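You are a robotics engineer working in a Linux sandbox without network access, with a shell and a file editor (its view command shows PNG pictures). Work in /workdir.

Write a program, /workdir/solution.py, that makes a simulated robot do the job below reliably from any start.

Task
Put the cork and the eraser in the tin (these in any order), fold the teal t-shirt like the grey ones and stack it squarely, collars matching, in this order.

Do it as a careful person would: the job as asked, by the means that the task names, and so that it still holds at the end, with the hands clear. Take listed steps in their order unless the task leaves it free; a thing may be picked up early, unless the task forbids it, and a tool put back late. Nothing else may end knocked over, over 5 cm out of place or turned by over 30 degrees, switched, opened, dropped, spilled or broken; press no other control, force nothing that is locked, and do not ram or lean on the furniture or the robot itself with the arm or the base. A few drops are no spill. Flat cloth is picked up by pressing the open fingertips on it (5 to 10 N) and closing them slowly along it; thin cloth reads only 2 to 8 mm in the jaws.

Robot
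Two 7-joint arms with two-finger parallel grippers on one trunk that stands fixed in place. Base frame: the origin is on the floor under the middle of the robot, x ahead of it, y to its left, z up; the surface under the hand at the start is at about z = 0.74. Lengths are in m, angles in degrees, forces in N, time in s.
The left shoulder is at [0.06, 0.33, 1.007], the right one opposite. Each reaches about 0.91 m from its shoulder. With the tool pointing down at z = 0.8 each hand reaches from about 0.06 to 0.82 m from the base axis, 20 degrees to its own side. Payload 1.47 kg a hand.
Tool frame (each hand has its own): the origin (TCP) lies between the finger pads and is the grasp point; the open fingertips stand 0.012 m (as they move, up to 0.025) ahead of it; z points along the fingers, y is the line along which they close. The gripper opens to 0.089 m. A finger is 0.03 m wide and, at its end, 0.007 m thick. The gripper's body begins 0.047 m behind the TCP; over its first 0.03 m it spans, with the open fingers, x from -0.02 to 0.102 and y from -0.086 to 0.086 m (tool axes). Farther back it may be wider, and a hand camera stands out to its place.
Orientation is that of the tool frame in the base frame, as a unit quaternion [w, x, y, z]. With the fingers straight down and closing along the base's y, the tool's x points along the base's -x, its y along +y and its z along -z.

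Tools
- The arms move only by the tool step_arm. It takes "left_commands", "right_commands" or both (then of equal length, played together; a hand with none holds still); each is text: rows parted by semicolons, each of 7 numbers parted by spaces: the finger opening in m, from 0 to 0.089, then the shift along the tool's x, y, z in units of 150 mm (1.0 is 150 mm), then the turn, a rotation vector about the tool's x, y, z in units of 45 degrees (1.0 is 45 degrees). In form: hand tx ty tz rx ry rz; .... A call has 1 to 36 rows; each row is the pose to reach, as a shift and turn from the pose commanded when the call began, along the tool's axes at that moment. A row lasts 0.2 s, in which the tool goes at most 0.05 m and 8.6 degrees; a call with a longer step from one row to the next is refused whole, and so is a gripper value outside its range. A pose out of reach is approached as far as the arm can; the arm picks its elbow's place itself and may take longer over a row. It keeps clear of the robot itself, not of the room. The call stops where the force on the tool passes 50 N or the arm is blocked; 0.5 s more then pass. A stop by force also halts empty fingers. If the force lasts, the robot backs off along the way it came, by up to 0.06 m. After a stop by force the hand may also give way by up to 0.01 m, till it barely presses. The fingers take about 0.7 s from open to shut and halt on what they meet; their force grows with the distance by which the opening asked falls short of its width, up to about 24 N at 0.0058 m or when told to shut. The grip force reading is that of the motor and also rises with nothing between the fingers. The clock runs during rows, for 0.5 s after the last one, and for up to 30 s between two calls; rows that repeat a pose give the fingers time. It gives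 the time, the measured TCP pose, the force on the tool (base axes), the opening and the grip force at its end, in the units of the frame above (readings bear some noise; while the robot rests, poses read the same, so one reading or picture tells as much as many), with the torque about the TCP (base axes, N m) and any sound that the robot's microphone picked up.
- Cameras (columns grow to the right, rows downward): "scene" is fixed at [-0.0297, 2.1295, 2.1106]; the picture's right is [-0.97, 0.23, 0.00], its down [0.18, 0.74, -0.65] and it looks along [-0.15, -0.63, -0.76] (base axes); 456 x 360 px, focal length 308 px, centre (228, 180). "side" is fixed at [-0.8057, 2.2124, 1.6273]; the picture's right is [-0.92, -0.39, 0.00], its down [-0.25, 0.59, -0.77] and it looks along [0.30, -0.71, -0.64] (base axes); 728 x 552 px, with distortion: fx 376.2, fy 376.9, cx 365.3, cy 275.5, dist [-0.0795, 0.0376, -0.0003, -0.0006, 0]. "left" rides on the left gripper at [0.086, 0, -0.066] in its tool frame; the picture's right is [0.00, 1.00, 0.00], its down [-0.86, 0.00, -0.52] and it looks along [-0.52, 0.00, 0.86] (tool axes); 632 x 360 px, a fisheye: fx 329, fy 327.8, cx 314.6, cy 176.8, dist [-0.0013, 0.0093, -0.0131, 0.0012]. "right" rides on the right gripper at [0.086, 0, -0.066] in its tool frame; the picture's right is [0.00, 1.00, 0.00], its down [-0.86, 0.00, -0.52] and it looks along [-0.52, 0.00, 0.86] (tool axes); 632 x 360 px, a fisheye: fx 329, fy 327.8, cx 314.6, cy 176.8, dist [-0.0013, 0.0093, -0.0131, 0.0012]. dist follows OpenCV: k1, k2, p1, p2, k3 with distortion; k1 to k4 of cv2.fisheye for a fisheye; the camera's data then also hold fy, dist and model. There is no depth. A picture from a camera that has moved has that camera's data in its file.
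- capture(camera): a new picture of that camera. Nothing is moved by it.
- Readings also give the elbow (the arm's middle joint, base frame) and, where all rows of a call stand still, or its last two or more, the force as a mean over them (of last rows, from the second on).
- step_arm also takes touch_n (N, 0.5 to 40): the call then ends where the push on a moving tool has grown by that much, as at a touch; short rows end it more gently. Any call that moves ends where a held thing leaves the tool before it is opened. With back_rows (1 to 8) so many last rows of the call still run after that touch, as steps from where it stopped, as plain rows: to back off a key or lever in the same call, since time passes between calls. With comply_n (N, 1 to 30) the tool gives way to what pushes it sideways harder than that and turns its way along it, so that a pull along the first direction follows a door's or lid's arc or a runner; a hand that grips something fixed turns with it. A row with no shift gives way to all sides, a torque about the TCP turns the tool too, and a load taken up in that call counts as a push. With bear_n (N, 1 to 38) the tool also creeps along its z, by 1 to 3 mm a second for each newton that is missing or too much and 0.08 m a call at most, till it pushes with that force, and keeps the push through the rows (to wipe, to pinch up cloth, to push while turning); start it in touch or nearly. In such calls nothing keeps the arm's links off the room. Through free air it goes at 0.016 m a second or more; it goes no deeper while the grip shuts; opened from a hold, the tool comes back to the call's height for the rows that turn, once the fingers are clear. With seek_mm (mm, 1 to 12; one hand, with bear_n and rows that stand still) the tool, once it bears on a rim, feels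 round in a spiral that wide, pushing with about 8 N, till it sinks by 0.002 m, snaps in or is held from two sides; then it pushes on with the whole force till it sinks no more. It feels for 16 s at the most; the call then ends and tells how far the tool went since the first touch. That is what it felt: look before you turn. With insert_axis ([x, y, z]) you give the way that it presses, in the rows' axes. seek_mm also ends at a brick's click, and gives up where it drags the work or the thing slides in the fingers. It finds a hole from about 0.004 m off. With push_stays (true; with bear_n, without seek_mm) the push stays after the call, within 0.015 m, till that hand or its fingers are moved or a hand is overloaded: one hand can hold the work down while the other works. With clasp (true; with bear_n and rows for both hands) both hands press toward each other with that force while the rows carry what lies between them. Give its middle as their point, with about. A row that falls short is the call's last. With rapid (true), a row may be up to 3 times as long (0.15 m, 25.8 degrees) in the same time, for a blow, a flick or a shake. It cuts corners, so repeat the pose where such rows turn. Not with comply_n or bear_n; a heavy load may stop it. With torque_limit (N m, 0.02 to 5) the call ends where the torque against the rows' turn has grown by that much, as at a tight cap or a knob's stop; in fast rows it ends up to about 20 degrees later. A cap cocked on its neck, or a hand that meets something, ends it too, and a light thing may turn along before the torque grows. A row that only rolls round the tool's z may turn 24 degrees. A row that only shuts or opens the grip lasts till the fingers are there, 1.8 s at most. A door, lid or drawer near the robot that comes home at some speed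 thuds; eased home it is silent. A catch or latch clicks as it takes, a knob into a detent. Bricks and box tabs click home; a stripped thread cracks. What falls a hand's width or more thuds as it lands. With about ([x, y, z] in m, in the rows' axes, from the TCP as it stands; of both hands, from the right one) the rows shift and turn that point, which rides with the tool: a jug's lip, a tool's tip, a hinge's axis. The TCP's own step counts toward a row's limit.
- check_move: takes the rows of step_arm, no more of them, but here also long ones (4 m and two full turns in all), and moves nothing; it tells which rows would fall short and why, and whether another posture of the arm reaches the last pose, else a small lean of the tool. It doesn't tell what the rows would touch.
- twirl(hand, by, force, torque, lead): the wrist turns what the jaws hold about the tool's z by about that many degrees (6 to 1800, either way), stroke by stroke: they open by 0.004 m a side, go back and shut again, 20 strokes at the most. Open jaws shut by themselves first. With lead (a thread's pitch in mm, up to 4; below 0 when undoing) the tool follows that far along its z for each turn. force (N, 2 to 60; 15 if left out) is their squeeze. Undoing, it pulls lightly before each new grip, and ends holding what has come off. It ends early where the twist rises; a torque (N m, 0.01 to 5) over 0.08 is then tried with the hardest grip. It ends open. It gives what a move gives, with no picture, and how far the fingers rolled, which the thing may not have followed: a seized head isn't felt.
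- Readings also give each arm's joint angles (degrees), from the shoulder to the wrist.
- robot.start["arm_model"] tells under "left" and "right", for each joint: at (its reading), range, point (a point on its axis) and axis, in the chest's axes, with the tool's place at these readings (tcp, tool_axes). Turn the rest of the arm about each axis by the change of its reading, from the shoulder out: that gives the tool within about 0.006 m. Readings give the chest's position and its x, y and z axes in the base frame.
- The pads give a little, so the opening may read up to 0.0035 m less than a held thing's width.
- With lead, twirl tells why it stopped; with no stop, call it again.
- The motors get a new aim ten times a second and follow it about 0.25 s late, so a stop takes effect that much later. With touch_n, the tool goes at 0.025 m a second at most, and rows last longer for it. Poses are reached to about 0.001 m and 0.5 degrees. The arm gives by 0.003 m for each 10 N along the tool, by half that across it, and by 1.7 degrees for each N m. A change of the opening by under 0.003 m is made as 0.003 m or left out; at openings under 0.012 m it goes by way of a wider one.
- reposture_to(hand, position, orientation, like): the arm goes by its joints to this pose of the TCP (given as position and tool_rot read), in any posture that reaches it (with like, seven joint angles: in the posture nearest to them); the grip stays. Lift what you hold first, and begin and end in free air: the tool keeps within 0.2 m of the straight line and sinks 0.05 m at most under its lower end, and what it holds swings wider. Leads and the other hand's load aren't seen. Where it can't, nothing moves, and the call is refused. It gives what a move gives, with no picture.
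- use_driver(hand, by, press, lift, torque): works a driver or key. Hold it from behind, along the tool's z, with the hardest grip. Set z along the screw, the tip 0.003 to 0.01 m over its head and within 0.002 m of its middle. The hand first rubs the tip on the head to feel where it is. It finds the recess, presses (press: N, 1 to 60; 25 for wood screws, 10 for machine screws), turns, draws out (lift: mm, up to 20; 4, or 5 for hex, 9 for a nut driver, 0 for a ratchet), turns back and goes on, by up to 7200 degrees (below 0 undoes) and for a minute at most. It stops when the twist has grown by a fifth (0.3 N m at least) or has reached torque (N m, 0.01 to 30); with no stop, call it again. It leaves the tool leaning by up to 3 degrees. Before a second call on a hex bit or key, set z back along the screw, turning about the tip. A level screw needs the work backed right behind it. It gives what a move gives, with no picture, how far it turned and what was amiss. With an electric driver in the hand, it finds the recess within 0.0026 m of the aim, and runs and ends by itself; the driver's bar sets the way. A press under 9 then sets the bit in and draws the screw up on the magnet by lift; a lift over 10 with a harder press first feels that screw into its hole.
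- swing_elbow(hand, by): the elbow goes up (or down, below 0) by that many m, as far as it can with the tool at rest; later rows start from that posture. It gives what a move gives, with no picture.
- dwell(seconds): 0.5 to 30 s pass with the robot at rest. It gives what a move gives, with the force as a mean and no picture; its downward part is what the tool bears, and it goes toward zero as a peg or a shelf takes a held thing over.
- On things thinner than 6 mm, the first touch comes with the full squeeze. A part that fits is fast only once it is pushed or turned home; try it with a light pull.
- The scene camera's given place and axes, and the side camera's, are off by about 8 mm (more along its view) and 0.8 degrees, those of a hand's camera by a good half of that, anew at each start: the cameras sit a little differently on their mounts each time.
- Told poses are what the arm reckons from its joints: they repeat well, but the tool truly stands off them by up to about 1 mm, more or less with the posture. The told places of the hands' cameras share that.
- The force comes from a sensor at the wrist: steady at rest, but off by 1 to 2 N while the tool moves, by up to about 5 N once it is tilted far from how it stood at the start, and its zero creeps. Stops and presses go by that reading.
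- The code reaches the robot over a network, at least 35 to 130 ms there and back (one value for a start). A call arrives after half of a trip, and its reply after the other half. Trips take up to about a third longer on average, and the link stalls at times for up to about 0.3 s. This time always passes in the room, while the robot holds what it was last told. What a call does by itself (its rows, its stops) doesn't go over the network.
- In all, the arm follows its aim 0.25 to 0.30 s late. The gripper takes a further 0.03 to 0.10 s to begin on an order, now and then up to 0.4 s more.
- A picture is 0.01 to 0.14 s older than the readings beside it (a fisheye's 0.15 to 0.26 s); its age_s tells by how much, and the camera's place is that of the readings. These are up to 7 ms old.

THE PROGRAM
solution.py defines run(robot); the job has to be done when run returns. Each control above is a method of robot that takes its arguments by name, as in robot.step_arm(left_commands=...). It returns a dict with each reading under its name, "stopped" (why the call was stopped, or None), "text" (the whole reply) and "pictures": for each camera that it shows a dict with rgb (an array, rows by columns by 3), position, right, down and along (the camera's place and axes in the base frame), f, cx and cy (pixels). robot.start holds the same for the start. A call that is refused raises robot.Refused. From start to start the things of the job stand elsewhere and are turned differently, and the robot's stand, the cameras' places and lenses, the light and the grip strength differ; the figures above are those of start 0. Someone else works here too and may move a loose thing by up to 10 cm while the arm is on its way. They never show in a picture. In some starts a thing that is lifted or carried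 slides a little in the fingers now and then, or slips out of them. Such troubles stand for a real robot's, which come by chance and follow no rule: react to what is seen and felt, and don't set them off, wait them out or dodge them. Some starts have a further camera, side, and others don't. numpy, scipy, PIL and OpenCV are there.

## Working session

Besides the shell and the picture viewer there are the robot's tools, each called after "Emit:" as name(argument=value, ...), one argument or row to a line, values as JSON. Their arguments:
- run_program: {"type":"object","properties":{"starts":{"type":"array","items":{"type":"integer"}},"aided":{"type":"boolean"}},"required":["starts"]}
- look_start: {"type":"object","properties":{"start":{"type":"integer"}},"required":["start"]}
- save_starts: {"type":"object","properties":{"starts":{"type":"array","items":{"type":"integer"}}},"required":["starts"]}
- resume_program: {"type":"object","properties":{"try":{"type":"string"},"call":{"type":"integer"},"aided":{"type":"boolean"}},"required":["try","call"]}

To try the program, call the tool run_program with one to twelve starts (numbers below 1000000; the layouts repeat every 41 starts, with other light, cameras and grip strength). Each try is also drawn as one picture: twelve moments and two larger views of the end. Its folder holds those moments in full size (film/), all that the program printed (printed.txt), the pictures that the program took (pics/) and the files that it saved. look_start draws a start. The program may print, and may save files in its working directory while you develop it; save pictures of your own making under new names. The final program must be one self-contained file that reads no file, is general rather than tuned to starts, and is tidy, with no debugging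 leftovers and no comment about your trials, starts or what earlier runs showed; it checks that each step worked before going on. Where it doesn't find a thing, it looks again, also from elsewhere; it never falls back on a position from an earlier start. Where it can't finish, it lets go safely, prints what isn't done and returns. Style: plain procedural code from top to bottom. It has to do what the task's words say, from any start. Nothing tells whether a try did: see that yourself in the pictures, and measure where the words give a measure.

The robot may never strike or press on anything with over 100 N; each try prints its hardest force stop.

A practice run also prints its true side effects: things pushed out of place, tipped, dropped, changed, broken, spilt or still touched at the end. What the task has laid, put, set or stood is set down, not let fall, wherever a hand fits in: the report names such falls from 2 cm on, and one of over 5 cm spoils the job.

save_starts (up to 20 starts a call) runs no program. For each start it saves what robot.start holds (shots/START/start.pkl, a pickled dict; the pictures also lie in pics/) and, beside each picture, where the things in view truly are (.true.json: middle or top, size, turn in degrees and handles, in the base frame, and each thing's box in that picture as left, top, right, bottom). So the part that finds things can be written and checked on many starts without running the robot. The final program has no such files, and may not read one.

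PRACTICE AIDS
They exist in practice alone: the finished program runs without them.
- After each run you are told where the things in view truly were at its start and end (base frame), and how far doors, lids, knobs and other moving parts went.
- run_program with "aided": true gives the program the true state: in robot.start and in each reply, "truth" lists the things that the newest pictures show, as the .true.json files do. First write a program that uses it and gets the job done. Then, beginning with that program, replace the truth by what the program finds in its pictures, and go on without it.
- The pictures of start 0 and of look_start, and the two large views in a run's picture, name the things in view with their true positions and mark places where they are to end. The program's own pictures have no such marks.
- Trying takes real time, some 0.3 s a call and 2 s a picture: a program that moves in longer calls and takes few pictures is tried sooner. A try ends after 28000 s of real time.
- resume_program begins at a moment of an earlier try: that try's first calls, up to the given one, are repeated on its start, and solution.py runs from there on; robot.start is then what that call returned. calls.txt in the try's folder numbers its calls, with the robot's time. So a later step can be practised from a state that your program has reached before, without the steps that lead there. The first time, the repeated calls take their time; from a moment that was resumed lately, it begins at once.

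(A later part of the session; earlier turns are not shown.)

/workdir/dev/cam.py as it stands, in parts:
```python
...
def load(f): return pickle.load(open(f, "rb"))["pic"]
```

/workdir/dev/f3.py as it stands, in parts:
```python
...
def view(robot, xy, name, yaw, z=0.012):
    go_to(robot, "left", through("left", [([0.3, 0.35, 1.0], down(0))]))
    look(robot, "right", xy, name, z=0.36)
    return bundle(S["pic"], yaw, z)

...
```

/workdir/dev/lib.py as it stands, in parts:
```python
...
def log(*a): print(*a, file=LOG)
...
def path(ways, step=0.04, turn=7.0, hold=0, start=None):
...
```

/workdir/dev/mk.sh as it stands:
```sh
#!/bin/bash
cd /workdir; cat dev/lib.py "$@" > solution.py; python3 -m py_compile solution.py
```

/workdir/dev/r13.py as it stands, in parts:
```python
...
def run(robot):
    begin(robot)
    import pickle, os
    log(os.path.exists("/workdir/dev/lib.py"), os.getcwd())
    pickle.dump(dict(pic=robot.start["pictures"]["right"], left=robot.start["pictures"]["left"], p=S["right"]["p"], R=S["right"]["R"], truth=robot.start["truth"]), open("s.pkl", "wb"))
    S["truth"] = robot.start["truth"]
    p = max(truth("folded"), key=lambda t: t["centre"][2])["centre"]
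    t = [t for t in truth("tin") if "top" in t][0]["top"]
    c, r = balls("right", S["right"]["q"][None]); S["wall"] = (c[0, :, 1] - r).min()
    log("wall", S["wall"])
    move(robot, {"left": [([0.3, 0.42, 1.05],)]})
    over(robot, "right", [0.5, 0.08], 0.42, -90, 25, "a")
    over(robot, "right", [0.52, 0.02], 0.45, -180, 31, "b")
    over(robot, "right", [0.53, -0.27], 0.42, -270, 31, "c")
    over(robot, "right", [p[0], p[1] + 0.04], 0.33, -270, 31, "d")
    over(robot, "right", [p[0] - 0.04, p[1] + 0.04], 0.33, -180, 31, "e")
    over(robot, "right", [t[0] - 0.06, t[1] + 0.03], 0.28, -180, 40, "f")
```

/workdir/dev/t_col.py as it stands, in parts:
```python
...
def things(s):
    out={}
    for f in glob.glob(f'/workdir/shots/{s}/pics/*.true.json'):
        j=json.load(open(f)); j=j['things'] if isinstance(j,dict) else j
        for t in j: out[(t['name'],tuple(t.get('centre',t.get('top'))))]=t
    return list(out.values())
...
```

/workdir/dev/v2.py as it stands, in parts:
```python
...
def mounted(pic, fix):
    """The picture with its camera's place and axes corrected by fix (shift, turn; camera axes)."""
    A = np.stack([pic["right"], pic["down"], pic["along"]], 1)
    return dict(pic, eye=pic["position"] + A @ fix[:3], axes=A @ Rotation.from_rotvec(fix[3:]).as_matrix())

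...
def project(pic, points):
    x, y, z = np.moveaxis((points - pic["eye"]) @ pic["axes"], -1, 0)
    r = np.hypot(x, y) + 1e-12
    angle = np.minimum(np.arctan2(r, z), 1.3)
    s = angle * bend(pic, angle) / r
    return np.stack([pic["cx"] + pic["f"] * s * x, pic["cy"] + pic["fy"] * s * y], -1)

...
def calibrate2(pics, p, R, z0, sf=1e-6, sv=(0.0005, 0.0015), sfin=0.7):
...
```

Emit:
run_program(
  starts=[7],
  aided=true,
)

```text
start 7: the program ran to its end; ended at 17 s after 13 calls; force stops 0; side effects: none; picture: runs/023_start7/film.png
truly, at the start (base frame, m): cork middle [0.388, -0.223, 0.757], turned -51.0 degrees; tin top [0.759, -0.398, 0.744], turned -112.0 degrees; eraser middle [0.423, 0.314, 0.748], turned 24.0 degrees; teal t-shirt middle [0.571, 0.02, 0.742], its own corners (two of the hem, then the upper outer ends) [[0.34, -0.146, 0.742], [0.339, 0.187, 0.742], [0.686, 0.273, 0.743], [0.686, -0.232, 0.743]], the middle of its top edge [0.774, 0.02, 0.742], 100% lying open; palette middle [0.443, 0.383, 0.749], turned -90.0 degrees; thimble cup middle [0.37, 0.381, 0.753], turned -90.0 degrees; folded grey t-shirt middle [0.5, -0.417, 0.771], turned -89.0 degrees; folded grey t-shirt middle [0.51, -0.413, 0.75], turned -91.0 degrees; wooden painting handle middle [0.448, 0.453, 0.768], turned -90.0 degrees; model cradle middle [0.536, 0.41, 0.747], turned -90.0 degrees; thimble cup middle [0.37, 0.443, 0.753], turned -90.0 degrees; coal store middle [0.632, 0.44, 0.774], turned -90.0 degrees
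truly, at the end (base frame, m): cork middle [0.388, -0.223, 0.757], turned -51.0 degrees; tin top [0.759, -0.398, 0.744], turned -112.0 degrees; eraser middle [0.423, 0.314, 0.748], turned 24.0 degrees; teal t-shirt middle [0.571, 0.02, 0.742], its own corners (two of the hem, then the upper outer ends) [[0.34, -0.146, 0.742], [0.339, 0.187, 0.742], [0.686, 0.273, 0.743], [0.686, -0.232, 0.743]], the middle of its top edge [0.774, 0.02, 0.742], 100% lying open; tin middle [0.759, -0.398, 0.75], turned -112.0 degrees; folded grey t-shirt middle [0.5, -0.417, 0.771], turned -89.0 degrees; folded grey t-shirt middle [0.51, -0.413, 0.75], turned -91.0 degrees; thimble cup middle [0.37, 0.443, 0.753], turned -90.0 degrees; thimble cup middle [0.37, 0.381, 0.753], turned -90.0 degrees; wooden painting handle middle [0.448, 0.453, 0.768], turned -90.0 degrees; palette middle [0.443, 0.383, 0.749], turned -90.0 degrees; drip tray middle [0.365, 0.579, 0.746], turned -90.0 degrees; purple brush middle [0.424, 0.566, 0.756], turned 1.0 degrees; model cradle middle [0.536, 0.41, 0.747], turned -90.0 degrees; coal store middle [0.632, 0.44, 0.774], turned -90.0 degrees
```

```bash
cd /workdir && cat runs/023_start7/log.txt; cat > dev/mp.py <<'EOF'
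import sys,cv2,pickle,numpy as np
cols=int(sys.argv[1]); sc=float(sys.argv[2])
ims=[cv2.resize(pickle.load(open(f,'rb'))['pic']['rgb'],None,fx=sc,fy=sc,interpolation=cv2.INTER_CUBIC) for f in sys.argv[3:]]
while len(ims)%cols: ims.append(ims[0]*0)
cv2.imwrite('/workdir/dev/m.jpg',cv2.convertScaleAbs(np.vstack([np.hstack(ims[i:i+cols]) for i in range(0,len(ims),cols)])[:,:,::-1],alpha=1.3))
EOF
python3 dev/mp.py 3 1 runs/023_start7/[a-f].pkl
```

```text
True /workdir/runs/023_start7
wall -0.5606014660804156
choose right wall 0.107 way 0.030 lim 81 miss 0.0000 [-25.  12.  62. 100.  11.  60. -59.] [-25.  12.  62. 100.  11.  60. -59.]
choose right wall 0.107 way 0.030 lim 81 miss 0.0000 [-25.  12.  62. 100.  11.  60. -59.] [-25.  12.  62. 100.  11.  60. -59.]
repostured right [-23.7  11.7  60.9  99.8  11.7  60.1 -59.3] dev 1.3 
a 4.9 [0.5002 0.0303 1.0646]
choose right wall 0.150 way 0.114 lim 71 miss 0.0000 [-10.  -6.  55. 110. -21.  53.  55.] [-10.  -6.  55. 110. -21.  53.  55.]
choose right wall 0.150 way 0.114 lim 71 miss 0.0000 [-10.  -6.  55. 110. -21.  53.  55.] [-10.  -6.  55. 110. -21.  53.  55.]
repostured right [-11.7  -6.6  56.4 110.1 -20.3  53.   54.9] dev 2.0 
b 8.1 [0.4797 0.0201 1.0896]
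choose right wall 0.133 way 0.127 lim 57 miss 0.0000 [ 30.   9.  -5.  94. -27.  92. 118.] [ 30.   9.  -5.  94. -27.  92. 118.]
choose right wall 0.133 way 0.127 lim 57 miss 0.0000 [ 30.   9.  -5.  94. -27.  92. 118.] [ 30.   9.  -5.  94. -27.  92. 118.]
repostured right [ 29.6   8.8  -4.2  93.7 -27.   91.6 118.1] dev 0.5 
c 10.2 [ 0.5299 -0.2305  1.0601]
choose right wall 0.092 way 0.092 lim 58 miss 0.0000 [ 14.  -1.  -1. 121. -32.  71. 117.] [ 14.  -1.  -1. 121. -32.  71. 117.]
choose right wall 0.092 way 0.092 lim 58 miss 0.0000 [ 14.  -1.  -1. 121. -32.  71. 117.] [ 14.  -1.  -1. 121. -32.  71. 117.]
repostured right [ 22.9  -1.1  -9.1 120.7 -32.1  71.6 117.4] dev 8.5 
d 11.7 [ 0.5    -0.3374  0.9697]
choose right wall 0.091 way 0.064 lim 17 miss 0.0000 [ -5. -43.  -4. 164.   4.  27. -12.] [ -5. -43.  -4. 164.   4.  27. -12.]
choose right wall 0.091 way 0.064 lim 17 miss 0.0000 [ -5. -43.  -4. 164.   4.  27. -12.] [ -5. -43.  -4. 164.   4.  27. -12.]
repostured right [ -4.9 -42.5  -4.6 164.4   3.9  27.7 -12.2] dev 0.6 
e 15.1 [ 0.4205 -0.3773  0.9693]
choose right wall 0.054 way 0.054 lim 54 miss 0.0000 [-16.  16.  13. 127.   0.  -2.  -5.] [-16.  16.  13. 127.   0.  -2.  -5.]
choose right wall 0.054 way 0.054 lim 54 miss 0.0000 [-16.  16.  13. 127.   0.  -2.  -5.] [-16.  16.  13. 127.   0.  -2.  -5.]
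repostured right [-15.9  15.5  12.3 126.4  -0.2  -1.2  -5.1] dev 0.4 
f 17.2 [ 0.6761 -0.3684  0.9151]
```

View /workdir/dev/m.jpg

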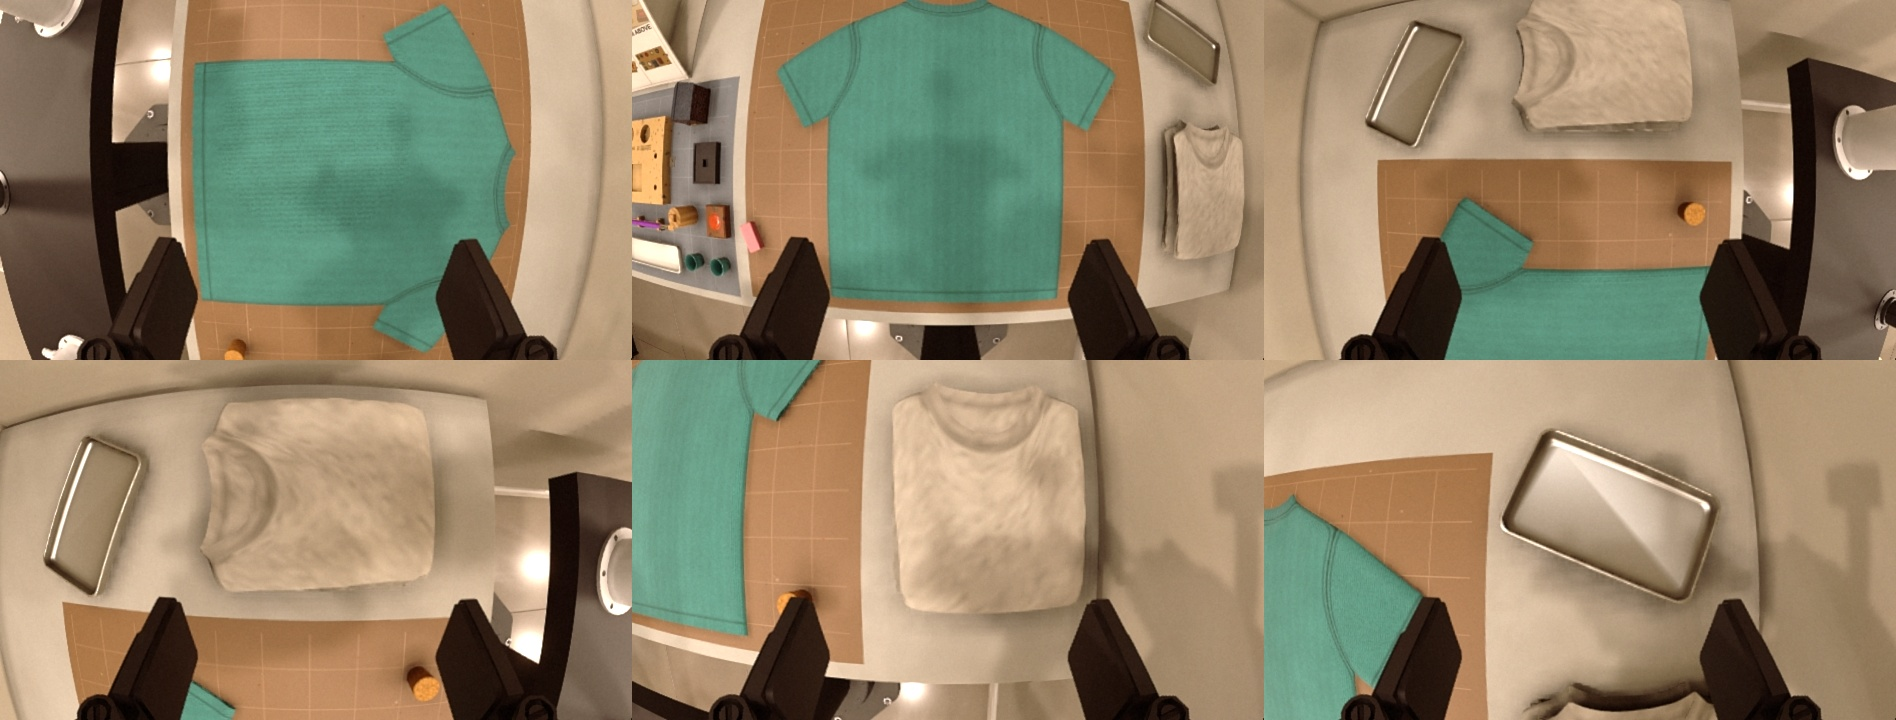

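```bash
cd /workdir && sed -i 's/\[0.53, -0.27\], 0.42, -270, 31/[0.53, -0.27], 0.42, -270, 39/; /"e")/d' dev/r13.py && dev/mk.sh dev/f2.py dev/f3.py dev/v1.py dev/r13.py; cat > dev/t_l.py <<'EOF'
from t_col import *
for s in range(41):
    T=things(s); g=lambda n:[t for t in T if t['name'].startswith(n)]
    sh=g('teal')[0]['centre']; p=max(g('folded'),key=lambda t:t['centre'][2]); t=[t for t in g('tin') if 'top' in t][0]
    print(s,'%.2f %.2f'%tuple(sh[:2]),'pile %.2f %.2f %d'%(*p['centre'][:2],p['yaw']+90),'tin %.2f %.2f %d'%(*t['top'][:2],t['yaw']),'c %.2f %.2f'%tuple(g('cork')[0]['centre'][:2]),'e %.2f %.2f'%tuple(g('eraser')[0]['centre'][:2]))
EOF
cd dev && python3 t_l.py
```

```text
0 0.52 0.02 pile 0.43 -0.43 2 tin 0.75 -0.32 -68 c 0.40 -0.20 e 0.35 0.25
1 0.52 0.07 pile 0.47 -0.33 -1 tin 0.76 -0.28 -104 c 0.35 -0.18 e 0.30 0.30
2 0.52 0.02 pile 0.44 -0.41 -5 tin 0.69 -0.35 -79 c 0.51 -0.22 e 0.41 0.32
3 0.52 0.02 pile 0.45 -0.42 4 tin 0.72 -0.37 -96 c 0.42 -0.22 e 0.44 0.24
4 0.47 0.07 pile 0.39 -0.37 -3 tin 0.69 -0.26 -106 c 0.37 -0.19 e 0.45 0.34
5 0.52 0.02 pile 0.40 -0.41 -2 tin 0.70 -0.35 -80 c 0.49 -0.25 e 0.38 0.26
6 0.47 0.02 pile 0.38 -0.42 2 tin 0.65 -0.39 -112 c 0.47 -0.18 e 0.38 0.22
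7 0.57 0.02 pile 0.50 -0.42 1 tin 0.76 -0.40 -112 c 0.39 -0.22 e 0.42 0.31
8 0.52 0.02 pile 0.44 -0.37 0 tin 0.68 -0.42 -80 c 0.33 -0.19 e 0.43 0.25
9 0.52 0.07 pile 0.44 -0.38 2 tin 0.74 -0.34 -59 c 0.51 -0.21 e 0.35 0.35
10 0.52 0.07 pile 0.43 -0.35 -4 tin 0.79 -0.32 -52 c 0.48 -0.20 e 0.36 0.32
11 0.47 0.07 pile 0.36 -0.33 -18 tin 0.65 -0.26 -89 c 0.32 -0.17 e 0.43 0.35
12 0.47 0.07 pile 0.47 -0.33 -6 tin 0.75 -0.30 -94 c 0.39 -0.18 e 0.33 0.29
13 0.47 0.07 pile 0.39 -0.37 -1 tin 0.68 -0.33 -110 c 0.28 -0.15 e 0.35 0.27
14 0.47 0.07 pile 0.40 -0.37 -3 tin 0.69 -0.30 -62 c 0.27 -0.12 e 0.32 0.28
15 0.52 0.07 pile 0.53 -0.34 25 tin 0.80 -0.28 -110 c 0.44 -0.16 e 0.43 0.35
16 0.47 0.02 pile 0.39 -0.43 1 tin 0.69 -0.37 -102 c 0.32 -0.22 e 0.39 0.23
17 0.57 0.07 pile 0.50 -0.37 1 tin 0.72 -0.34 -77 c 0.37 -0.20 e 0.50 0.34
18 0.47 0.07 pile 0.39 -0.37 3 tin 0.68 -0.31 -71 c 0.29 -0.18 e 0.40 0.35
19 0.47 -0.03 pile 0.40 -0.47 8 tin 0.67 -0.45 -74 c 0.48 -0.31 e 0.45 0.24
20 0.47 0.07 pile 0.38 -0.34 12 tin 0.70 -0.29 -91 c 0.42 -0.12 e 0.26 0.27
21 0.52 0.02 pile 0.44 -0.42 1 tin 0.73 -0.40 -105 c 0.37 -0.23 e 0.52 0.26
22 0.52 0.02 pile 0.40 -0.41 7 tin 0.70 -0.36 -111 c 0.38 -0.21 e 0.53 0.27
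23 0.52 0.07 pile 0.41 -0.37 -2 tin 0.72 -0.34 -56 c 0.46 -0.14 e 0.34 0.34
24 0.47 0.07 pile 0.43 -0.34 7 tin 0.71 -0.26 -108 c 0.40 -0.18 e 0.24 0.29
25 0.52 0.02 pile 0.45 -0.42 -1 tin 0.72 -0.33 -104 c 0.40 -0.17 e 0.30 0.33
26 0.47 0.07 pile 0.34 -0.38 0 tin 0.68 -0.35 -60 c 0.45 -0.17 e 0.38 0.31
27 0.57 0.02 pile 0.51 -0.38 -2 tin 0.72 -0.33 -90 c 0.44 -0.17 e 0.45 0.24
28 0.52 0.02 pile 0.42 -0.39 8 tin 0.71 -0.36 -112 c 0.36 -0.22 e 0.36 0.30
29 0.52 0.02 pile 0.44 -0.42 3 tin 0.70 -0.39 -73 c 0.38 -0.23 e 0.51 0.34
30 0.47 0.07 pile 0.35 -0.31 -7 tin 0.65 -0.29 -103 c 0.27 -0.16 e 0.41 0.32
31 0.47 0.07 pile 0.39 -0.37 1 tin 0.72 -0.29 -126 c 0.32 -0.17 e 0.44 0.33
32 0.52 0.07 pile 0.48 -0.33 -4 tin 0.74 -0.33 -113 c 0.34 -0.15 e 0.37 0.29
33 0.47 0.07 pile 0.41 -0.34 -10 tin 0.68 -0.30 -74 c 0.25 -0.12 e 0.31 0.28
34 0.47 0.07 pile 0.40 -0.37 1 tin 0.64 -0.35 -113 c 0.30 -0.22 e 0.35 0.35
35 0.47 -0.03 pile 0.44 -0.46 -3 tin 0.66 -0.41 -96 c 0.35 -0.30 e 0.28 0.26
36 0.47 0.07 pile 0.49 -0.34 1 tin 0.73 -0.32 -98 c 0.33 -0.20 e 0.28 0.31
37 0.47 0.07 pile 0.40 -0.36 -5 tin 0.70 -0.33 -56 c 0.26 -0.21 e 0.27 0.29
38 0.52 0.07 pile 0.45 -0.37 1 tin 0.78 -0.29 -87 c 0.36 -0.20 e 0.37 0.33
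39 0.47 0.07 pile 0.37 -0.36 -3 tin 0.64 -0.29 -81 c 0.46 -0.20 e 0.30 0.36
40 0.52 0.02 pile 0.43 -0.42 1 tin 0.72 -0.38 -69 c 0.44 -0.23 e 0.31 0.27
```

Emit:
run_program(
  starts=[0,11,15,19,30,27,2,36],
  aided=true,
)

```text
start 0: the program ran to its end; ended at 16 s after 11 calls; force stops 0; side effects: none; picture: runs/024_start0/film.png
truly, at the start (base frame, m): cork middle [0.401, -0.205, 0.757], turned -32.0 degrees; tin top [0.754, -0.316, 0.744], turned -68.0 degrees; eraser middle [0.349, 0.251, 0.748], turned 150.0 degrees; teal t-shirt middle [0.521, 0.02, 0.742], its own corners (two of the hem, then the upper outer ends) [[0.29, -0.146, 0.742], [0.289, 0.187, 0.742], [0.636, 0.273, 0.743], [0.636, -0.232, 0.743]], the middle of its top edge [0.724, 0.02, 0.742], 100% lying open; palette middle [0.393, 0.383, 0.749], turned -90.0 degrees; thimble cup middle [0.32, 0.381, 0.753], turned -90.0 degrees; model cradle middle [0.486, 0.41, 0.747], turned -90.0 degrees; folded grey t-shirt middle [0.426, -0.428, 0.771], turned -88.0 degrees; wooden painting handle middle [0.398, 0.453, 0.768], turned -90.0 degrees; folded grey t-shirt middle [0.436, -0.424, 0.75], turned -91.0 degrees; coal store middle [0.582, 0.44, 0.774], turned -90.0 degrees; thimble cup middle [0.32, 0.443, 0.753], turned -90.0 degrees
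truly, at the end (base frame, m): cork middle [0.401, -0.205, 0.757], turned -32.0 degrees; tin top [0.754, -0.316, 0.744], turned -68.0 degrees; eraser middle [0.349, 0.251, 0.748], turned 150.0 degrees; teal t-shirt middle [0.521, 0.02, 0.742], its own corners (two of the hem, then the upper outer ends) [[0.29, -0.146, 0.742], [0.289, 0.187, 0.742], [0.636, 0.273, 0.743], [0.636, -0.232, 0.743]], the middle of its top edge [0.724, 0.02, 0.742], 100% lying open; tin middle [0.754, -0.316, 0.75], turned -68.0 degrees; thimble cup middle [0.32, 0.443, 0.753], turned -90.0 degrees; thimble cup middle [0.32, 0.381, 0.753], turned -90.0 degrees; wooden painting handle middle [0.398, 0.453, 0.768], turned -90.0 degrees; palette middle [0.393, 0.383, 0.749], turned -90.0 degrees; folded grey t-shirt middle [0.426, -0.428, 0.771], turned -88.0 degrees; folded grey t-shirt middle [0.436, -0.424, 0.75], turned -91.0 degrees; purple brush middle [0.374, 0.566, 0.756], turned 1.0 degrees; drip tray middle [0.315, 0.579, 0.746], turned -90.0 degrees; model cradle middle [0.486, 0.41, 0.747], turned -90.0 degrees; coal store middle [0.582, 0.44, 0.774], turned -90.0 degrees

start 11: the program ran to its end; ended at 15 s after 11 calls; force stops 0; side effects: none; picture: runs/024_start11/film.png
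truly, at the start (base frame, m): cork middle [0.32, -0.166, 0.757], turned -106.0 degrees; tin top [0.652, -0.258, 0.744], turned -89.0 degrees; eraser middle [0.432, 0.353, 0.748], turned -26.0 degrees; teal t-shirt middle [0.471, 0.07, 0.742], its own corners (two of the hem, then the upper outer ends) [[0.24, -0.097, 0.742], [0.24, 0.236, 0.742], [0.586, 0.322, 0.743], [0.586, -0.182, 0.743]], the middle of its top edge [0.674, 0.07, 0.742], 100% lying open; folded grey t-shirt middle [0.364, -0.332, 0.771], turned -108.0 degrees; folded grey t-shirt middle [0.373, -0.33, 0.75], turned -111.0 degrees; tin middle [0.652, -0.258, 0.75], turned -89.0 degrees; palette middle [0.343, 0.433, 0.749], turned -90.0 degrees; model cradle middle [0.436, 0.46, 0.747], turned -90.0 degrees
truly, at the end (base frame, m): cork middle [0.32, -0.166, 0.757], turned -106.0 degrees; tin top [0.652, -0.258, 0.744], turned -89.0 degrees; eraser middle [0.432, 0.353, 0.748], turned -26.0 degrees; teal t-shirt middle [0.471, 0.07, 0.742], its own corners (two of the hem, then the upper outer ends) [[0.24, -0.097, 0.742], [0.24, 0.236, 0.742], [0.586, 0.322, 0.743], [0.586, -0.182, 0.743]], the middle of its top edge [0.674, 0.07, 0.742], 100% lying open; tin middle [0.652, -0.258, 0.75], turned -89.0 degrees; folded grey t-shirt middle [0.364, -0.332, 0.771], turned -108.0 degrees; folded grey t-shirt middle [0.373, -0.33, 0.75], turned -111.0 degrees; thimble cup middle [0.27, 0.431, 0.753], turned -90.0 degrees; wooden painting handle middle [0.348, 0.503, 0.768], turned -90.0 degrees; palette middle [0.343, 0.433, 0.749], turned -90.0 degrees; thimble cup middle [0.27, 0.493, 0.753], turned -90.0 degrees; model cradle middle [0.436, 0.46, 0.747], turned -90.0 degrees; purple brush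 middle [0.324, 0.616, 0.756], turned 1.0 degrees; coal store middle [0.532, 0.49, 0.774], turned -90.0 degrees; drip tray middle [0.265, 0.629, 0.746], turned -90.0 degrees

start 15: the program ran to its end; ended at 16 s after 11 calls; force stops 0; side effects: none; picture: runs/024_start15/film.png
truly, at the start (base frame, m): cork middle [0.438, -0.161, 0.757], turned -109.0 degrees; tin top [0.797, -0.28, 0.744], turned -110.0 degrees; eraser middle [0.433, 0.346, 0.748], turned -50.0 degrees; teal t-shirt middle [0.521, 0.07, 0.742], its own corners (two of the hem, then the upper outer ends) [[0.29, -0.097, 0.742], [0.29, 0.236, 0.742], [0.636, 0.322, 0.743], [0.636, -0.182, 0.743]], the middle of its top edge [0.724, 0.07, 0.742], 100% lying open; folded grey t-shirt middle [0.533, -0.335, 0.771], turned -65.0 degrees; folded grey t-shirt middle [0.54, -0.329, 0.75], turned -67.0 degrees; palette middle [0.393, 0.433, 0.749], turned -90.0 degrees; thimble cup middle [0.32, 0.431, 0.753], turned -90.0 degrees; model cradle middle [0.486, 0.46, 0.747], turned -90.0 degrees; wooden painting handle middle [0.398, 0.503, 0.768], turned -90.0 degrees; coal store middle [0.582, 0.49, 0.774], turned -90.0 degrees; thimble cup middle [0.32, 0.493, 0.753], turned -90.0 degrees
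truly, at the end (base frame, m): cork middle [0.438, -0.161, 0.757], turned -109.0 degrees; tin top [0.797, -0.28, 0.744], turned -110.0 degrees; eraser middle [0.433, 0.346, 0.748], turned -50.0 degrees; teal t-shirt middle [0.521, 0.07, 0.742], its own corners (two of the hem, then the upper outer ends) [[0.29, -0.097, 0.742], [0.29, 0.236, 0.742], [0.636, 0.322, 0.743], [0.636, -0.182, 0.743]], the middle of its top edge [0.724, 0.07, 0.742], 100% lying open; tin middle [0.797, -0.28, 0.75], turned -110.0 degrees; folded grey t-shirt middle [0.533, -0.335, 0.771], turned -65.0 degrees; folded grey t-shirt middle [0.54, -0.329, 0.75], turned -67.0 degrees; thimble cup middle [0.32, 0.431, 0.753], turned -90.0 degrees; thimble cup middle [0.32, 0.493, 0.753], turned -90.0 degrees; wooden painting handle middle [0.398, 0.503, 0.768], turned -90.0 degrees; palette middle [0.393, 0.433, 0.749], turned -90.0 degrees; model cradle middle [0.486, 0.46, 0.747], turned -90.0 degrees; purple brush middle [0.374, 0.616, 0.756], turned 1.0 degrees; drip tray middle [0.315, 0.629, 0.746], turned -90.0 degrees; coal store middle [0.582, 0.49, 0.774], turned -90.0 degrees

start 19: the program ran to its end; ended at 18 s after 11 calls; force stops 0; side effects: none; picture: runs/024_start19/film.png
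truly, at the start (base frame, m): cork middle [0.479, -0.307, 0.757], turned -143.0 degrees; tin top [0.665, -0.447, 0.744], turned -74.0 degrees; eraser middle [0.447, 0.236, 0.748], turned -69.0 degrees; teal t-shirt middle [0.471, -0.03, 0.742], its own corners (two of the hem, then the upper outer ends) [[0.24, -0.196, 0.742], [0.239, 0.137, 0.742], [0.586, 0.223, 0.743], [0.586, -0.282, 0.743]], the middle of its top edge [0.674, -0.03, 0.742], 100% lying open; folded grey t-shirt middle [0.4, -0.467, 0.771], turned -82.0 degrees; folded grey t-shirt middle [0.412, -0.456, 0.75], turned -84.0 degrees; tin middle [0.665, -0.447, 0.75], turned -74.0 degrees; palette middle [0.343, 0.333, 0.749], turned -90.0 degrees; thimble cup middle [0.27, 0.331, 0.753], turned -90.0 degrees; model cradle middle [0.436, 0.36, 0.747], turned -90.0 degrees; wooden painting handle middle [0.348, 0.403, 0.768], turned -90.0 degrees
truly, at the end (base frame, m): cork middle [0.479, -0.307, 0.757], turned -143.0 degrees; tin top [0.665, -0.447, 0.744], turned -74.0 degrees; eraser middle [0.447, 0.236, 0.748], turned -69.0 degrees; teal t-shirt middle [0.471, -0.03, 0.742], its own corners (two of the hem, then the upper outer ends) [[0.24, -0.196, 0.742], [0.239, 0.137, 0.742], [0.586, 0.223, 0.743], [0.586, -0.282, 0.743]], the middle of its top edge [0.674, -0.03, 0.742], 100% lying open; tin middle [0.665, -0.447, 0.75], turned -74.0 degrees; folded grey t-shirt middle [0.4, -0.467, 0.771], turned -82.0 degrees; folded grey t-shirt middle [0.412, -0.456, 0.75], turned -84.0 degrees; wooden painting handle middle [0.348, 0.403, 0.768], turned -90.0 degrees; thimble cup middle [0.27, 0.393, 0.753], turned -90.0 degrees; purple brush middle [0.324, 0.516, 0.756], turned 1.0 degrees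; thimble cup middle [0.27, 0.331, 0.753], turned -90.0 degrees; palette middle [0.343, 0.333, 0.749], turned -90.0 degrees; drip tray middle [0.265, 0.529, 0.746], turned -90.0 degrees; model cradle middle [0.436, 0.36, 0.747], turned -90.0 degrees; coal store middle [0.532, 0.39, 0.774], turned -90.0 degrees; red round brush middle [0.282, 0.722, 0.756], turned 1.0 degrees

start 30: the program ran to its end; ended at 16 s after 11 calls; force stops 0; side effects: none; picture: runs/024_start30/film.png
truly, at the start (base frame, m): cork middle [0.266, -0.164, 0.757], turned -95.0 degrees; tin top [0.647, -0.295, 0.744], turned -103.0 degrees; eraser middle [0.405, 0.318, 0.748], turned -56.0 degrees; teal t-shirt middle [0.471, 0.07, 0.742], its own corners (two of the hem, then the upper outer ends) [[0.24, -0.096, 0.742], [0.239, 0.237, 0.742], [0.586, 0.323, 0.743], [0.586, -0.182, 0.743]], the middle of its top edge [0.674, 0.07, 0.742], 100% lying open; folded grey t-shirt middle [0.355, -0.31, 0.771], turned -97.0 degrees; folded grey t-shirt middle [0.365, -0.314, 0.75], turned -100.0 degrees; tin middle [0.647, -0.295, 0.75], turned -103.0 degrees; palette middle [0.343, 0.433, 0.749], turned -90.0 degrees; model cradle middle [0.436, 0.46, 0.747], turned -90.0 degrees; thimble cup middle [0.27, 0.431, 0.753], turned -90.0 degrees; coal store middle [0.532, 0.49, 0.774], turned -90.0 degrees
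truly, at the end (base frame, m): cork middle [0.266, -0.164, 0.757], turned -95.0 degrees; tin top [0.647, -0.295, 0.744], turned -103.0 degrees; eraser middle [0.405, 0.318, 0.748], turned -56.0 degrees; teal t-shirt middle [0.471, 0.07, 0.742], its own corners (two of the hem, then the upper outer ends) [[0.24, -0.096, 0.742], [0.239, 0.237, 0.742], [0.586, 0.323, 0.743], [0.586, -0.182, 0.743]], the middle of its top edge [0.674, 0.07, 0.742], 100% lying open; tin middle [0.647, -0.295, 0.75], turned -103.0 degrees; folded grey t-shirt middle [0.355, -0.31, 0.771], turned -97.0 degrees; folded grey t-shirt middle [0.365, -0.314, 0.75], turned -100.0 degrees; thimble cup middle [0.27, 0.431, 0.753], turned -90.0 degrees; wooden painting handle middle [0.348, 0.503, 0.768], turned -90.0 degrees; palette middle [0.343, 0.433, 0.749], turned -90.0 degrees; thimble cup middle [0.27, 0.493, 0.753], turned -90.0 degrees; model cradle middle [0.436, 0.46, 0.747], turned -90.0 degrees; purple brush middle [0.324, 0.616, 0.756], turned 1.0 degrees; coal store middle [0.532, 0.49, 0.774], turned -90.0 degrees; drip tray middle [0.265, 0.629, 0.746], turned -90.0 degrees

start 27: the program ran to its end; ended at 19 s after 11 calls; force stops 0; side effects: none; picture: runs/024_start27/film.png
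truly, at the start (base frame, m): cork middle [0.443, -0.175, 0.757], turned -88.0 degrees; tin top [0.723, -0.33, 0.744], turned -90.0 degrees; eraser middle [0.453, 0.242, 0.748], turned -109.0 degrees; teal t-shirt middle [0.571, 0.02, 0.742], its own corners (two of the hem, then the upper outer ends) [[0.34, -0.147, 0.742], [0.34, 0.186, 0.742], [0.686, 0.272, 0.743], [0.686, -0.232, 0.743]], the middle of its top edge [0.774, 0.02, 0.742], 100% lying open; folded grey t-shirt middle [0.505, -0.376, 0.771], turned -92.0 degrees; folded grey t-shirt middle [0.515, -0.375, 0.75], turned -95.0 degrees; palette middle [0.443, 0.383, 0.749], turned -90.0 degrees; thimble cup middle [0.37, 0.381, 0.753], turned -90.0 degrees; model cradle middle [0.536, 0.41, 0.747], turned -90.0 degrees; tin middle [0.723, -0.33, 0.75], turned -90.0 degrees; wooden painting handle middle [0.448, 0.453, 0.768], turned -90.0 degrees; thimble cup middle [0.37, 0.443, 0.753], turned -90.0 degrees; coal store middle [0.632, 0.44, 0.774], turned -90.0 degrees
truly, at the end (base frame, m): cork middle [0.443, -0.175, 0.757], turned -88.0 degrees; tin top [0.723, -0.33, 0.744], turned -90.0 degrees; eraser middle [0.453, 0.242, 0.748], turned -109.0 degrees; teal t-shirt middle [0.571, 0.02, 0.742], its own corners (two of the hem, then the upper outer ends) [[0.34, -0.147, 0.742], [0.34, 0.186, 0.742], [0.686, 0.272, 0.743], [0.686, -0.232, 0.743]], the middle of its top edge [0.774, 0.02, 0.742], 100% lying open; tin middle [0.723, -0.33, 0.75], turned -90.0 degrees; folded grey t-shirt middle [0.505, -0.376, 0.771], turned -92.0 degrees; folded grey t-shirt middle [0.515, -0.375, 0.75], turned -95.0 degrees; thimble cup middle [0.37, 0.443, 0.753], turned -90.0 degrees; thimble cup middle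 [0.37, 0.381, 0.753], turned -90.0 degrees; wooden painting handle middle [0.448, 0.453, 0.768], turned -90.0 degrees; palette middle [0.443, 0.383, 0.749], turned -90.0 degrees; drip tray middle [0.365, 0.579, 0.746], turned -90.0 degrees; purple brush middle [0.424, 0.566, 0.756], turned 1.0 degrees; model cradle middle [0.536, 0.41, 0.747], turned -90.0 degrees; coal store middle [0.632, 0.44, 0.774], turned -90.0 degrees

start 2: the program ran to its end; ended at 17 s after 11 calls; force stops 0; side effects: none; picture: runs/024_start2/film.png
truly, at the start (base frame, m): cork middle [0.505, -0.217, 0.757], turned -6.0 degrees; tin top [0.695, -0.352, 0.744], turned -79.0 degrees; eraser middle [0.407, 0.319, 0.748], turned 170.0 degrees; teal t-shirt middle [0.521, 0.02, 0.742], its own corners (two of the hem, then the upper outer ends) [[0.29, -0.146, 0.742], [0.289, 0.187, 0.742], [0.636, 0.273, 0.743], [0.636, -0.232, 0.743]], the middle of its top edge [0.724, 0.02, 0.742], 100% lying open; folded grey t-shirt middle [0.438, -0.415, 0.771], turned -95.0 degrees; folded grey t-shirt middle [0.448, -0.417, 0.75], turned -98.0 degrees; palette middle [0.393, 0.383, 0.749], turned -90.0 degrees; model cradle middle [0.486, 0.41, 0.747], turned -90.0 degrees; thimble cup middle [0.32, 0.381, 0.753], turned -90.0 degrees; coal store middle [0.582, 0.44, 0.774], turned -90.0 degrees; tin middle [0.695, -0.352, 0.75], turned -79.0 degrees; wooden painting handle middle [0.398, 0.453, 0.768], turned -90.0 degrees
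truly, at the end (base frame, m): cork middle [0.505, -0.217, 0.757], turned -6.0 degrees; tin top [0.695, -0.352, 0.744], turned -79.0 degrees; eraser middle [0.407, 0.319, 0.748], turned 170.0 degrees; teal t-shirt middle [0.521, 0.02, 0.742], its own corners (two of the hem, then the upper outer ends) [[0.29, -0.146, 0.742], [0.289, 0.187, 0.742], [0.636, 0.273, 0.743], [0.636, -0.232, 0.743]], the middle of its top edge [0.724, 0.02, 0.742], 100% lying open; tin middle [0.695, -0.352, 0.75], turned -79.0 degrees; folded grey t-shirt middle [0.438, -0.415, 0.771], turned -95.0 degrees; folded grey t-shirt middle [0.448, -0.417, 0.75], turned -98.0 degrees; thimble cup middle [0.32, 0.443, 0.753], turned -90.0 degrees; thimble cup middle [0.32, 0.381, 0.753], turned -90.0 degrees; wooden painting handle middle [0.398, 0.453, 0.768], turned -90.0 degrees; palette middle [0.393, 0.383, 0.749], turned -90.0 degrees; purple brush middle [0.374, 0.566, 0.756], turned 1.0 degrees; drip tray middle [0.315, 0.579, 0.746], turned -90.0 degrees; model cradle middle [0.486, 0.41, 0.747], turned -90.0 degrees; coal store middle [0.582, 0.44, 0.774], turned -90.0 degrees

start 36: the program ran to its end; ended at 15 s after 11 calls; force stops 0; side effects: none; picture: runs/024_start36/film.png
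truly, at the start (base frame, m): cork middle [0.327, -0.202, 0.757], turned -60.0 degrees; tin top [0.728, -0.319, 0.744], turned -98.0 degrees; eraser middle [0.278, 0.307, 0.748], turned 116.0 degrees; teal t-shirt middle [0.471, 0.07, 0.742], its own corners (two of the hem, then the upper outer ends) [[0.24, -0.096, 0.742], [0.239, 0.237, 0.742], [0.586, 0.323, 0.743], [0.586, -0.182, 0.743]], the middle of its top edge [0.674, 0.07, 0.742], 100% lying open; folded grey t-shirt middle [0.495, -0.34, 0.771], turned -89.0 degrees; folded grey t-shirt middle [0.505, -0.335, 0.75], turned -91.0 degrees; palette middle [0.343, 0.433, 0.749], turned -90.0 degrees; model cradle middle [0.436, 0.46, 0.747], turned -90.0 degrees; thimble cup middle [0.27, 0.431, 0.753], turned -90.0 degrees; coal store middle [0.532, 0.49, 0.774], turned -90.0 degrees
truly, at the end (base frame, m): cork middle [0.327, -0.202, 0.757], turned -60.0 degrees; tin top [0.728, -0.319, 0.744], turned -98.0 degrees; eraser middle [0.278, 0.307, 0.748], turned 116.0 degrees; teal t-shirt middle [0.471, 0.07, 0.742], its own corners (two of the hem, then the upper outer ends) [[0.24, -0.096, 0.742], [0.239, 0.237, 0.742], [0.586, 0.323, 0.743], [0.586, -0.182, 0.743]], the middle of its top edge [0.674, 0.07, 0.742], 100% lying open; tin middle [0.728, -0.319, 0.75], turned -98.0 degrees; folded grey t-shirt middle [0.495, -0.34, 0.771], turned -89.0 degrees; folded grey t-shirt middle [0.505, -0.335, 0.75], turned -91.0 degrees; thimble cup middle [0.27, 0.431, 0.753], turned -90.0 degrees; wooden painting handle middle [0.348, 0.503, 0.768], turned -90.0 degrees; palette middle [0.343, 0.433, 0.749], turned -90.0 degrees; thimble cup middle [0.27, 0.493, 0.753], turned -90.0 degrees; model cradle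 middle [0.436, 0.46, 0.747], turned -90.0 degrees; purple brush middle [0.324, 0.616, 0.756], turned 1.0 degrees; coal store middle [0.532, 0.49, 0.774], turned -90.0 degrees; drip tray middle [0.265, 0.629, 0.746], turned -90.0 degrees
```

```bash
cd /workdir && grep -h -i -E "unreach|WARN|stopp|!!" runs/024_*/log.txt; cat > dev/t_s.py <<'EOF'
import sys,pickle,os,glob; sys.path.insert(0,'/workdir/dev')
from v2 import *
RUNS=sorted(glob.glob('/workdir/runs/024_*'))+['/workdir/runs/023_start7']
def survey(run):
    f=run+'/views.pkl'
    if os.path.exists(f): return pickle.load(open(f,'rb'))
    D={n:pickle.load(open(f'{run}/{n}.pkl','rb')) for n in 'sabcdf' if os.path.exists(f'{run}/{n}.pkl')}
    x,fun,lens=calibrate2([D[n]['pic'] for n in 'sabc'],D['s']['p'],D['s']['R'],0.743)
    out={n:mounted(d['pic'],x[:6]) for n,d in D.items()},D['s']['truth']
    pickle.dump(out,open(f,'wb')); return out
def top(v,z,x,y,res=0.001):
    X,Y=np.meshgrid(np.arange(x[1],x[0],-res),np.arange(y[1],y[0],-res),indexing='ij')
    uv=project(v,np.stack([X,Y,np.full_like(X,z)],-1)).astype(np.float32)
    return cv2.remap(v['rgb'],uv[...,0],uv[...,1],cv2.INTER_CUBIC)
def tget(T,n):
    if n=='pile': return max([t for t in T if t['name'].startswith('folded')],key=lambda t:t['centre'][2])
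    if n=='tin': return [t for t in T if t['name']=='tin' and 'top' in t][0]
    return [t for t in T if t['name'].startswith(n)][0]
if __name__=="__main__":
    rows=[[],[]]
    for r in RUNS:
        V,T=survey(r); p=tget(T,'pile'); c=p['centre']
        for k,n in enumerate('cd'):
            im=top(V[n],0.778,(c[0]-0.17,c[0]+0.39),(c[1]-0.16,c[1]+0.16),0.0015)[:373,:213].copy()
            a=np.radians(p['yaw']+90); B=np.array([[np.cos(a),-np.sin(a)],[np.sin(a),np.cos(a)]])
            for sx in (-1,1):
                for sy in (-1,1):
                    d=B@[sx*0.1145,sy*0.0945]; cv2.circle(im,(int((0.16-d[1])/0.0015),int((0.39-d[0])/0.0015)),2,(255,0,0),-1)
            rows[k].append(im)
    cv2.imwrite('/workdir/dev/m.jpg',cv2.convertScaleAbs(np.vstack([np.hstack(r) for r in rows])[:,:,::-1],alpha=1.3))
EOF
python3 dev/t_s.py
```

```text
(no output)
```

View /workdir/dev/m.jpg

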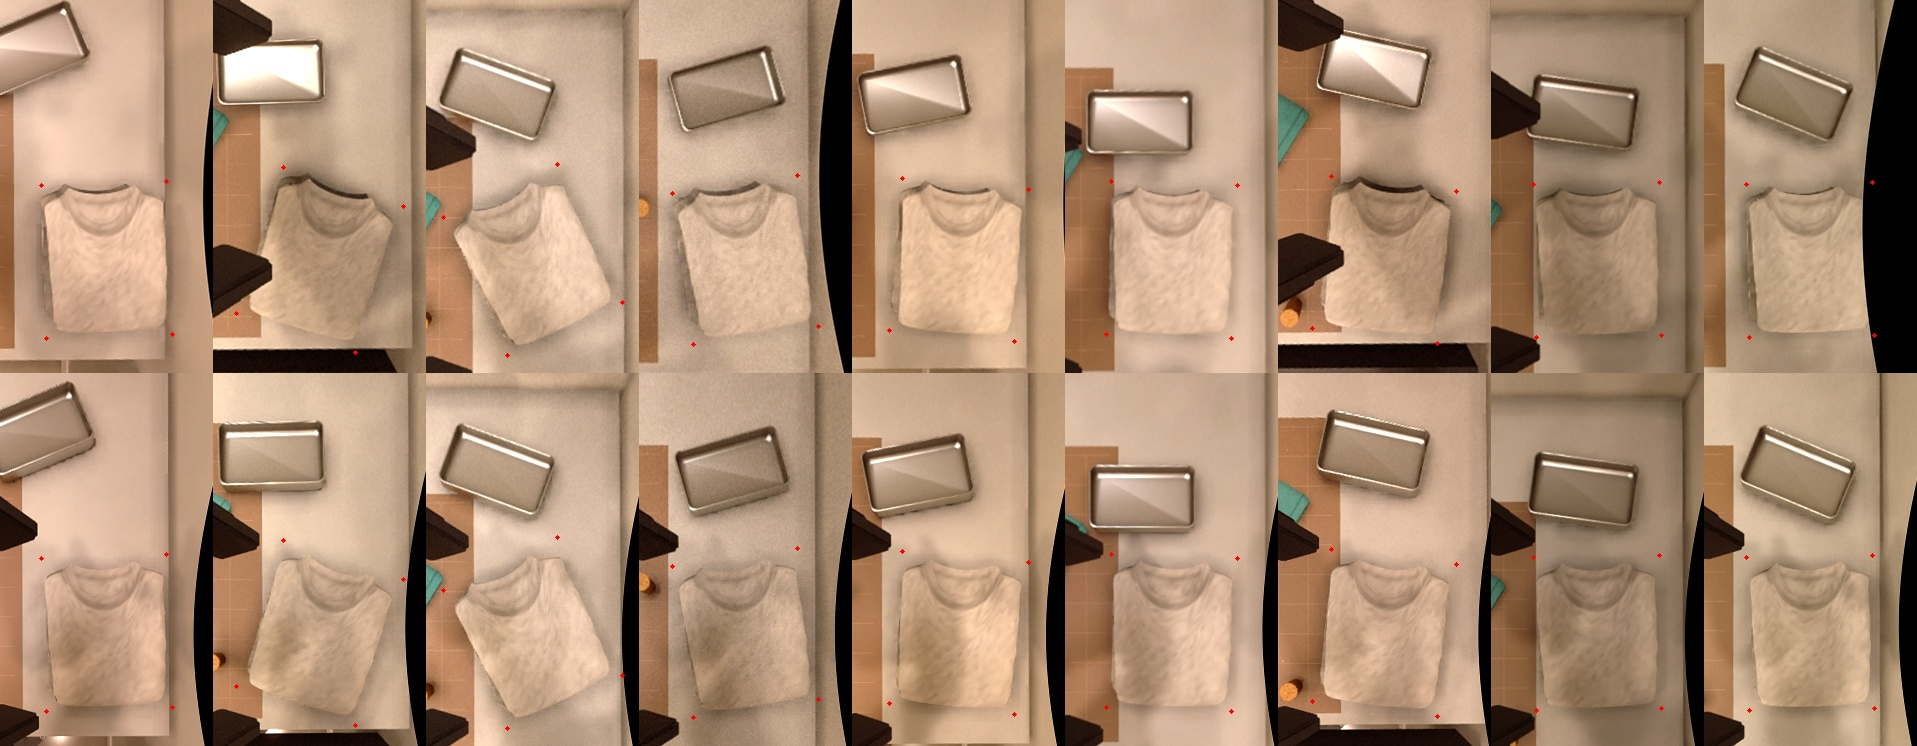

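```bash
cd /workdir && cat > dev/v3.py <<'EOF'
from v2 import *
def turn2(deg):
    c, s = np.cos(np.radians(deg)), np.sin(np.radians(deg))
    return np.array([[c, -s], [s, c]])

def plan_view(view, z, middle, yaw, half, cell):
    """The picture laid on the level z: rows run along yaw, columns to its left. Unseen cells are NaN."""
    u, v = (np.arange(-round(h / cell), round(h / cell) + 1) * cell for h in half)
    xy = middle + np.stack(np.meshgrid(u, v, indexing="ij"), -1) @ turn2(yaw).T
    uv = project(view, np.concatenate([xy, np.full_like(xy[..., :1], z)], -1)).astype(np.float32)
    return cv2.remap(view["tone"], uv[..., 0], uv[..., 1], cv2.INTER_LINEAR, borderValue=(np.nan,) * 3), xy

def toned(view):
    f = cv2.GaussianBlur(view["rgb"].astype(np.float32), (0, 0), 0.7)
    bright = f.max(2)
    dark = (bright < 0.42 * np.median(bright)).astype(np.uint8)
    dark = cv2.dilate(cv2.morphologyEx(dark, cv2.MORPH_OPEN, np.ones((11, 11), np.uint8)), np.ones((9, 9), np.uint8))
    tone = np.log(f + 8)
    tone[dark > 0] = np.nan
    return dict(view, tone=tone)

def slope(grey, axis, soft):
    g = np.nan_to_num(np.gradient(grey, axis=axis))
    return g / np.hypot(g, soft)

def box_search(view, z, middle, half, size, yaws, cell, soft, texture):
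    best = (-1,)
    a, b = (int(round(s / 2 / cell)) for s in size)
    for yaw in yaws:
        tone, xy = plan_view(view, z, middle, yaw, half, cell)
        grey = tone.mean(2)
        ends = cv2.dilate(np.abs(cv2.blur(slope(grey, 0, soft), (int(1.6 * b), 1))), np.ones((3, 1), np.uint8))
        sides = cv2.dilate(np.abs(cv2.blur(slope(grey, 1, soft), (1, int(1.6 * a)))), np.ones((1, 3), np.uint8))
        score = (np.roll(ends, a, 0) * np.roll(ends, -a, 0) * np.roll(sides, b, 1) * np.roll(sides, -b, 1)) ** 0.25
        i = np.unravel_index(score.argmax(), score.shape)
        if score[i] > best[0]:
            best = (score[i], xy[i], yaw)
    return best
EOF
cat > dev/t_p.py <<'EOF'
from t_s import *; from v3 import *
import time
np.set_printoptions(precision=1,suppress=True,linewidth=200)
rows=[[],[]]
for r in RUNS:
    V,T=survey(r); p=tget(T,'pile'); t=tget(T,'tin'); s=r.split('start')[1]
    for k,n in enumerate('cdf'):
        v=toned(V[n]); t0=time.time()
        sc,c,yaw=box_search(v,0.76,np.array([0.65,-0.35]),(0.3,0.3),(0.164,0.094),range(0,180,4),0.003,0.08,0)
        print(s,n,'tin %.2f'%sc,(c-t['top'][:2])*1000,(yaw-t['yaw']+90)%180-90,'%.1fs'%(time.time()-t0),end=' | ')
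        if n=='f': continue
        tone,xy=plan_view(v,0.775,np.array(p['centre'][:2])+[0.05,0],0,(0.25,0.16),0.0015)
        g=np.nan_to_num(tone.mean(2),nan=4)
        d=np.abs(cv2.GaussianBlur(g,(0,0),1.3)-cv2.GaussianBlur(g,(0,0),3.5))
        m=cv2.medianBlur(np.clip(d*15000,0,255).astype(np.uint8),17)
        rows[k].append(m[::-1,::-1])
    print()
cv2.imwrite('/workdir/dev/m.jpg',np.vstack([np.hstack(r) for r in rows]))
EOF
cd dev; python3 t_p.py
```

```text
0 c tin 0.74 [-10.   -2.5] 0.0 0.2s | 0 d tin 0.92 [1.2 2. ] 0.0 0.1s | 0 f tin 0.97 [0.  4.8] 0.0 0.2s | 
11 c tin 0.75 [-5.4  3.9] 1.0 0.2s | 11 d tin 0.96 [-2.2  1. ] 1.0 0.2s | 11 f tin 0.97 [ 3.9 -1.7] 1.0 0.1s | 
15 c tin 0.94 [-0.5  2.3] 2.0 0.1s | 15 d tin 0.95 [-1.9  0.8] -2.0 0.1s | 15 f tin 0.95 [-0.3 -3.1] -2.0 0.2s | 
19 c tin 0.92 [-4.4 -3.6] 2.0 0.1s | 19 d tin 0.92 [-11.4  -4.1] -2.0 0.2s | 19 f tin 0.98 [1.7 5.3] -2.0 0.2s | 
2 c tin 0.87 [-4.5 -3. ] -1.0 0.1s | 2 d tin 0.93 [-2.6  3.4] -1.0 0.2s | 2 f tin 0.96 [-0.2  6.9] -1.0 0.2s | 
27 c tin 0.89 [-0.3 -1.5] -2.0 0.1s | 27 d tin 0.96 [-0.1  4.5] -2.0 0.1s | 27 f tin 0.96 [ 4.4 -2.3] 2.0 0.2s | 
30 c tin 0.84 [-2.9 -4.1] -1.0 0.1s | 30 d tin 0.96 [ 0.8 -1.9] -1.0 0.2s | 30 f tin 0.97 [-2.9 -4.1] -1.0 0.2s | 
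36 c tin 0.69 [ 0.2 -2.1] -2.0 0.1s | 36 d tin 0.96 [-2.8 -1.6] -2.0 0.2s | 36 f tin 0.97 [1.3 5.9] 2.0 0.2s | 
7 c tin 0.96 [-3.3  5.3] 0.0 0.2s | 7 d tin 0.96 [-0.5  4.2] 0.0 0.2s | 7 f tin 0.97 [3.4 5.8] 0.0 0.2s | 
```

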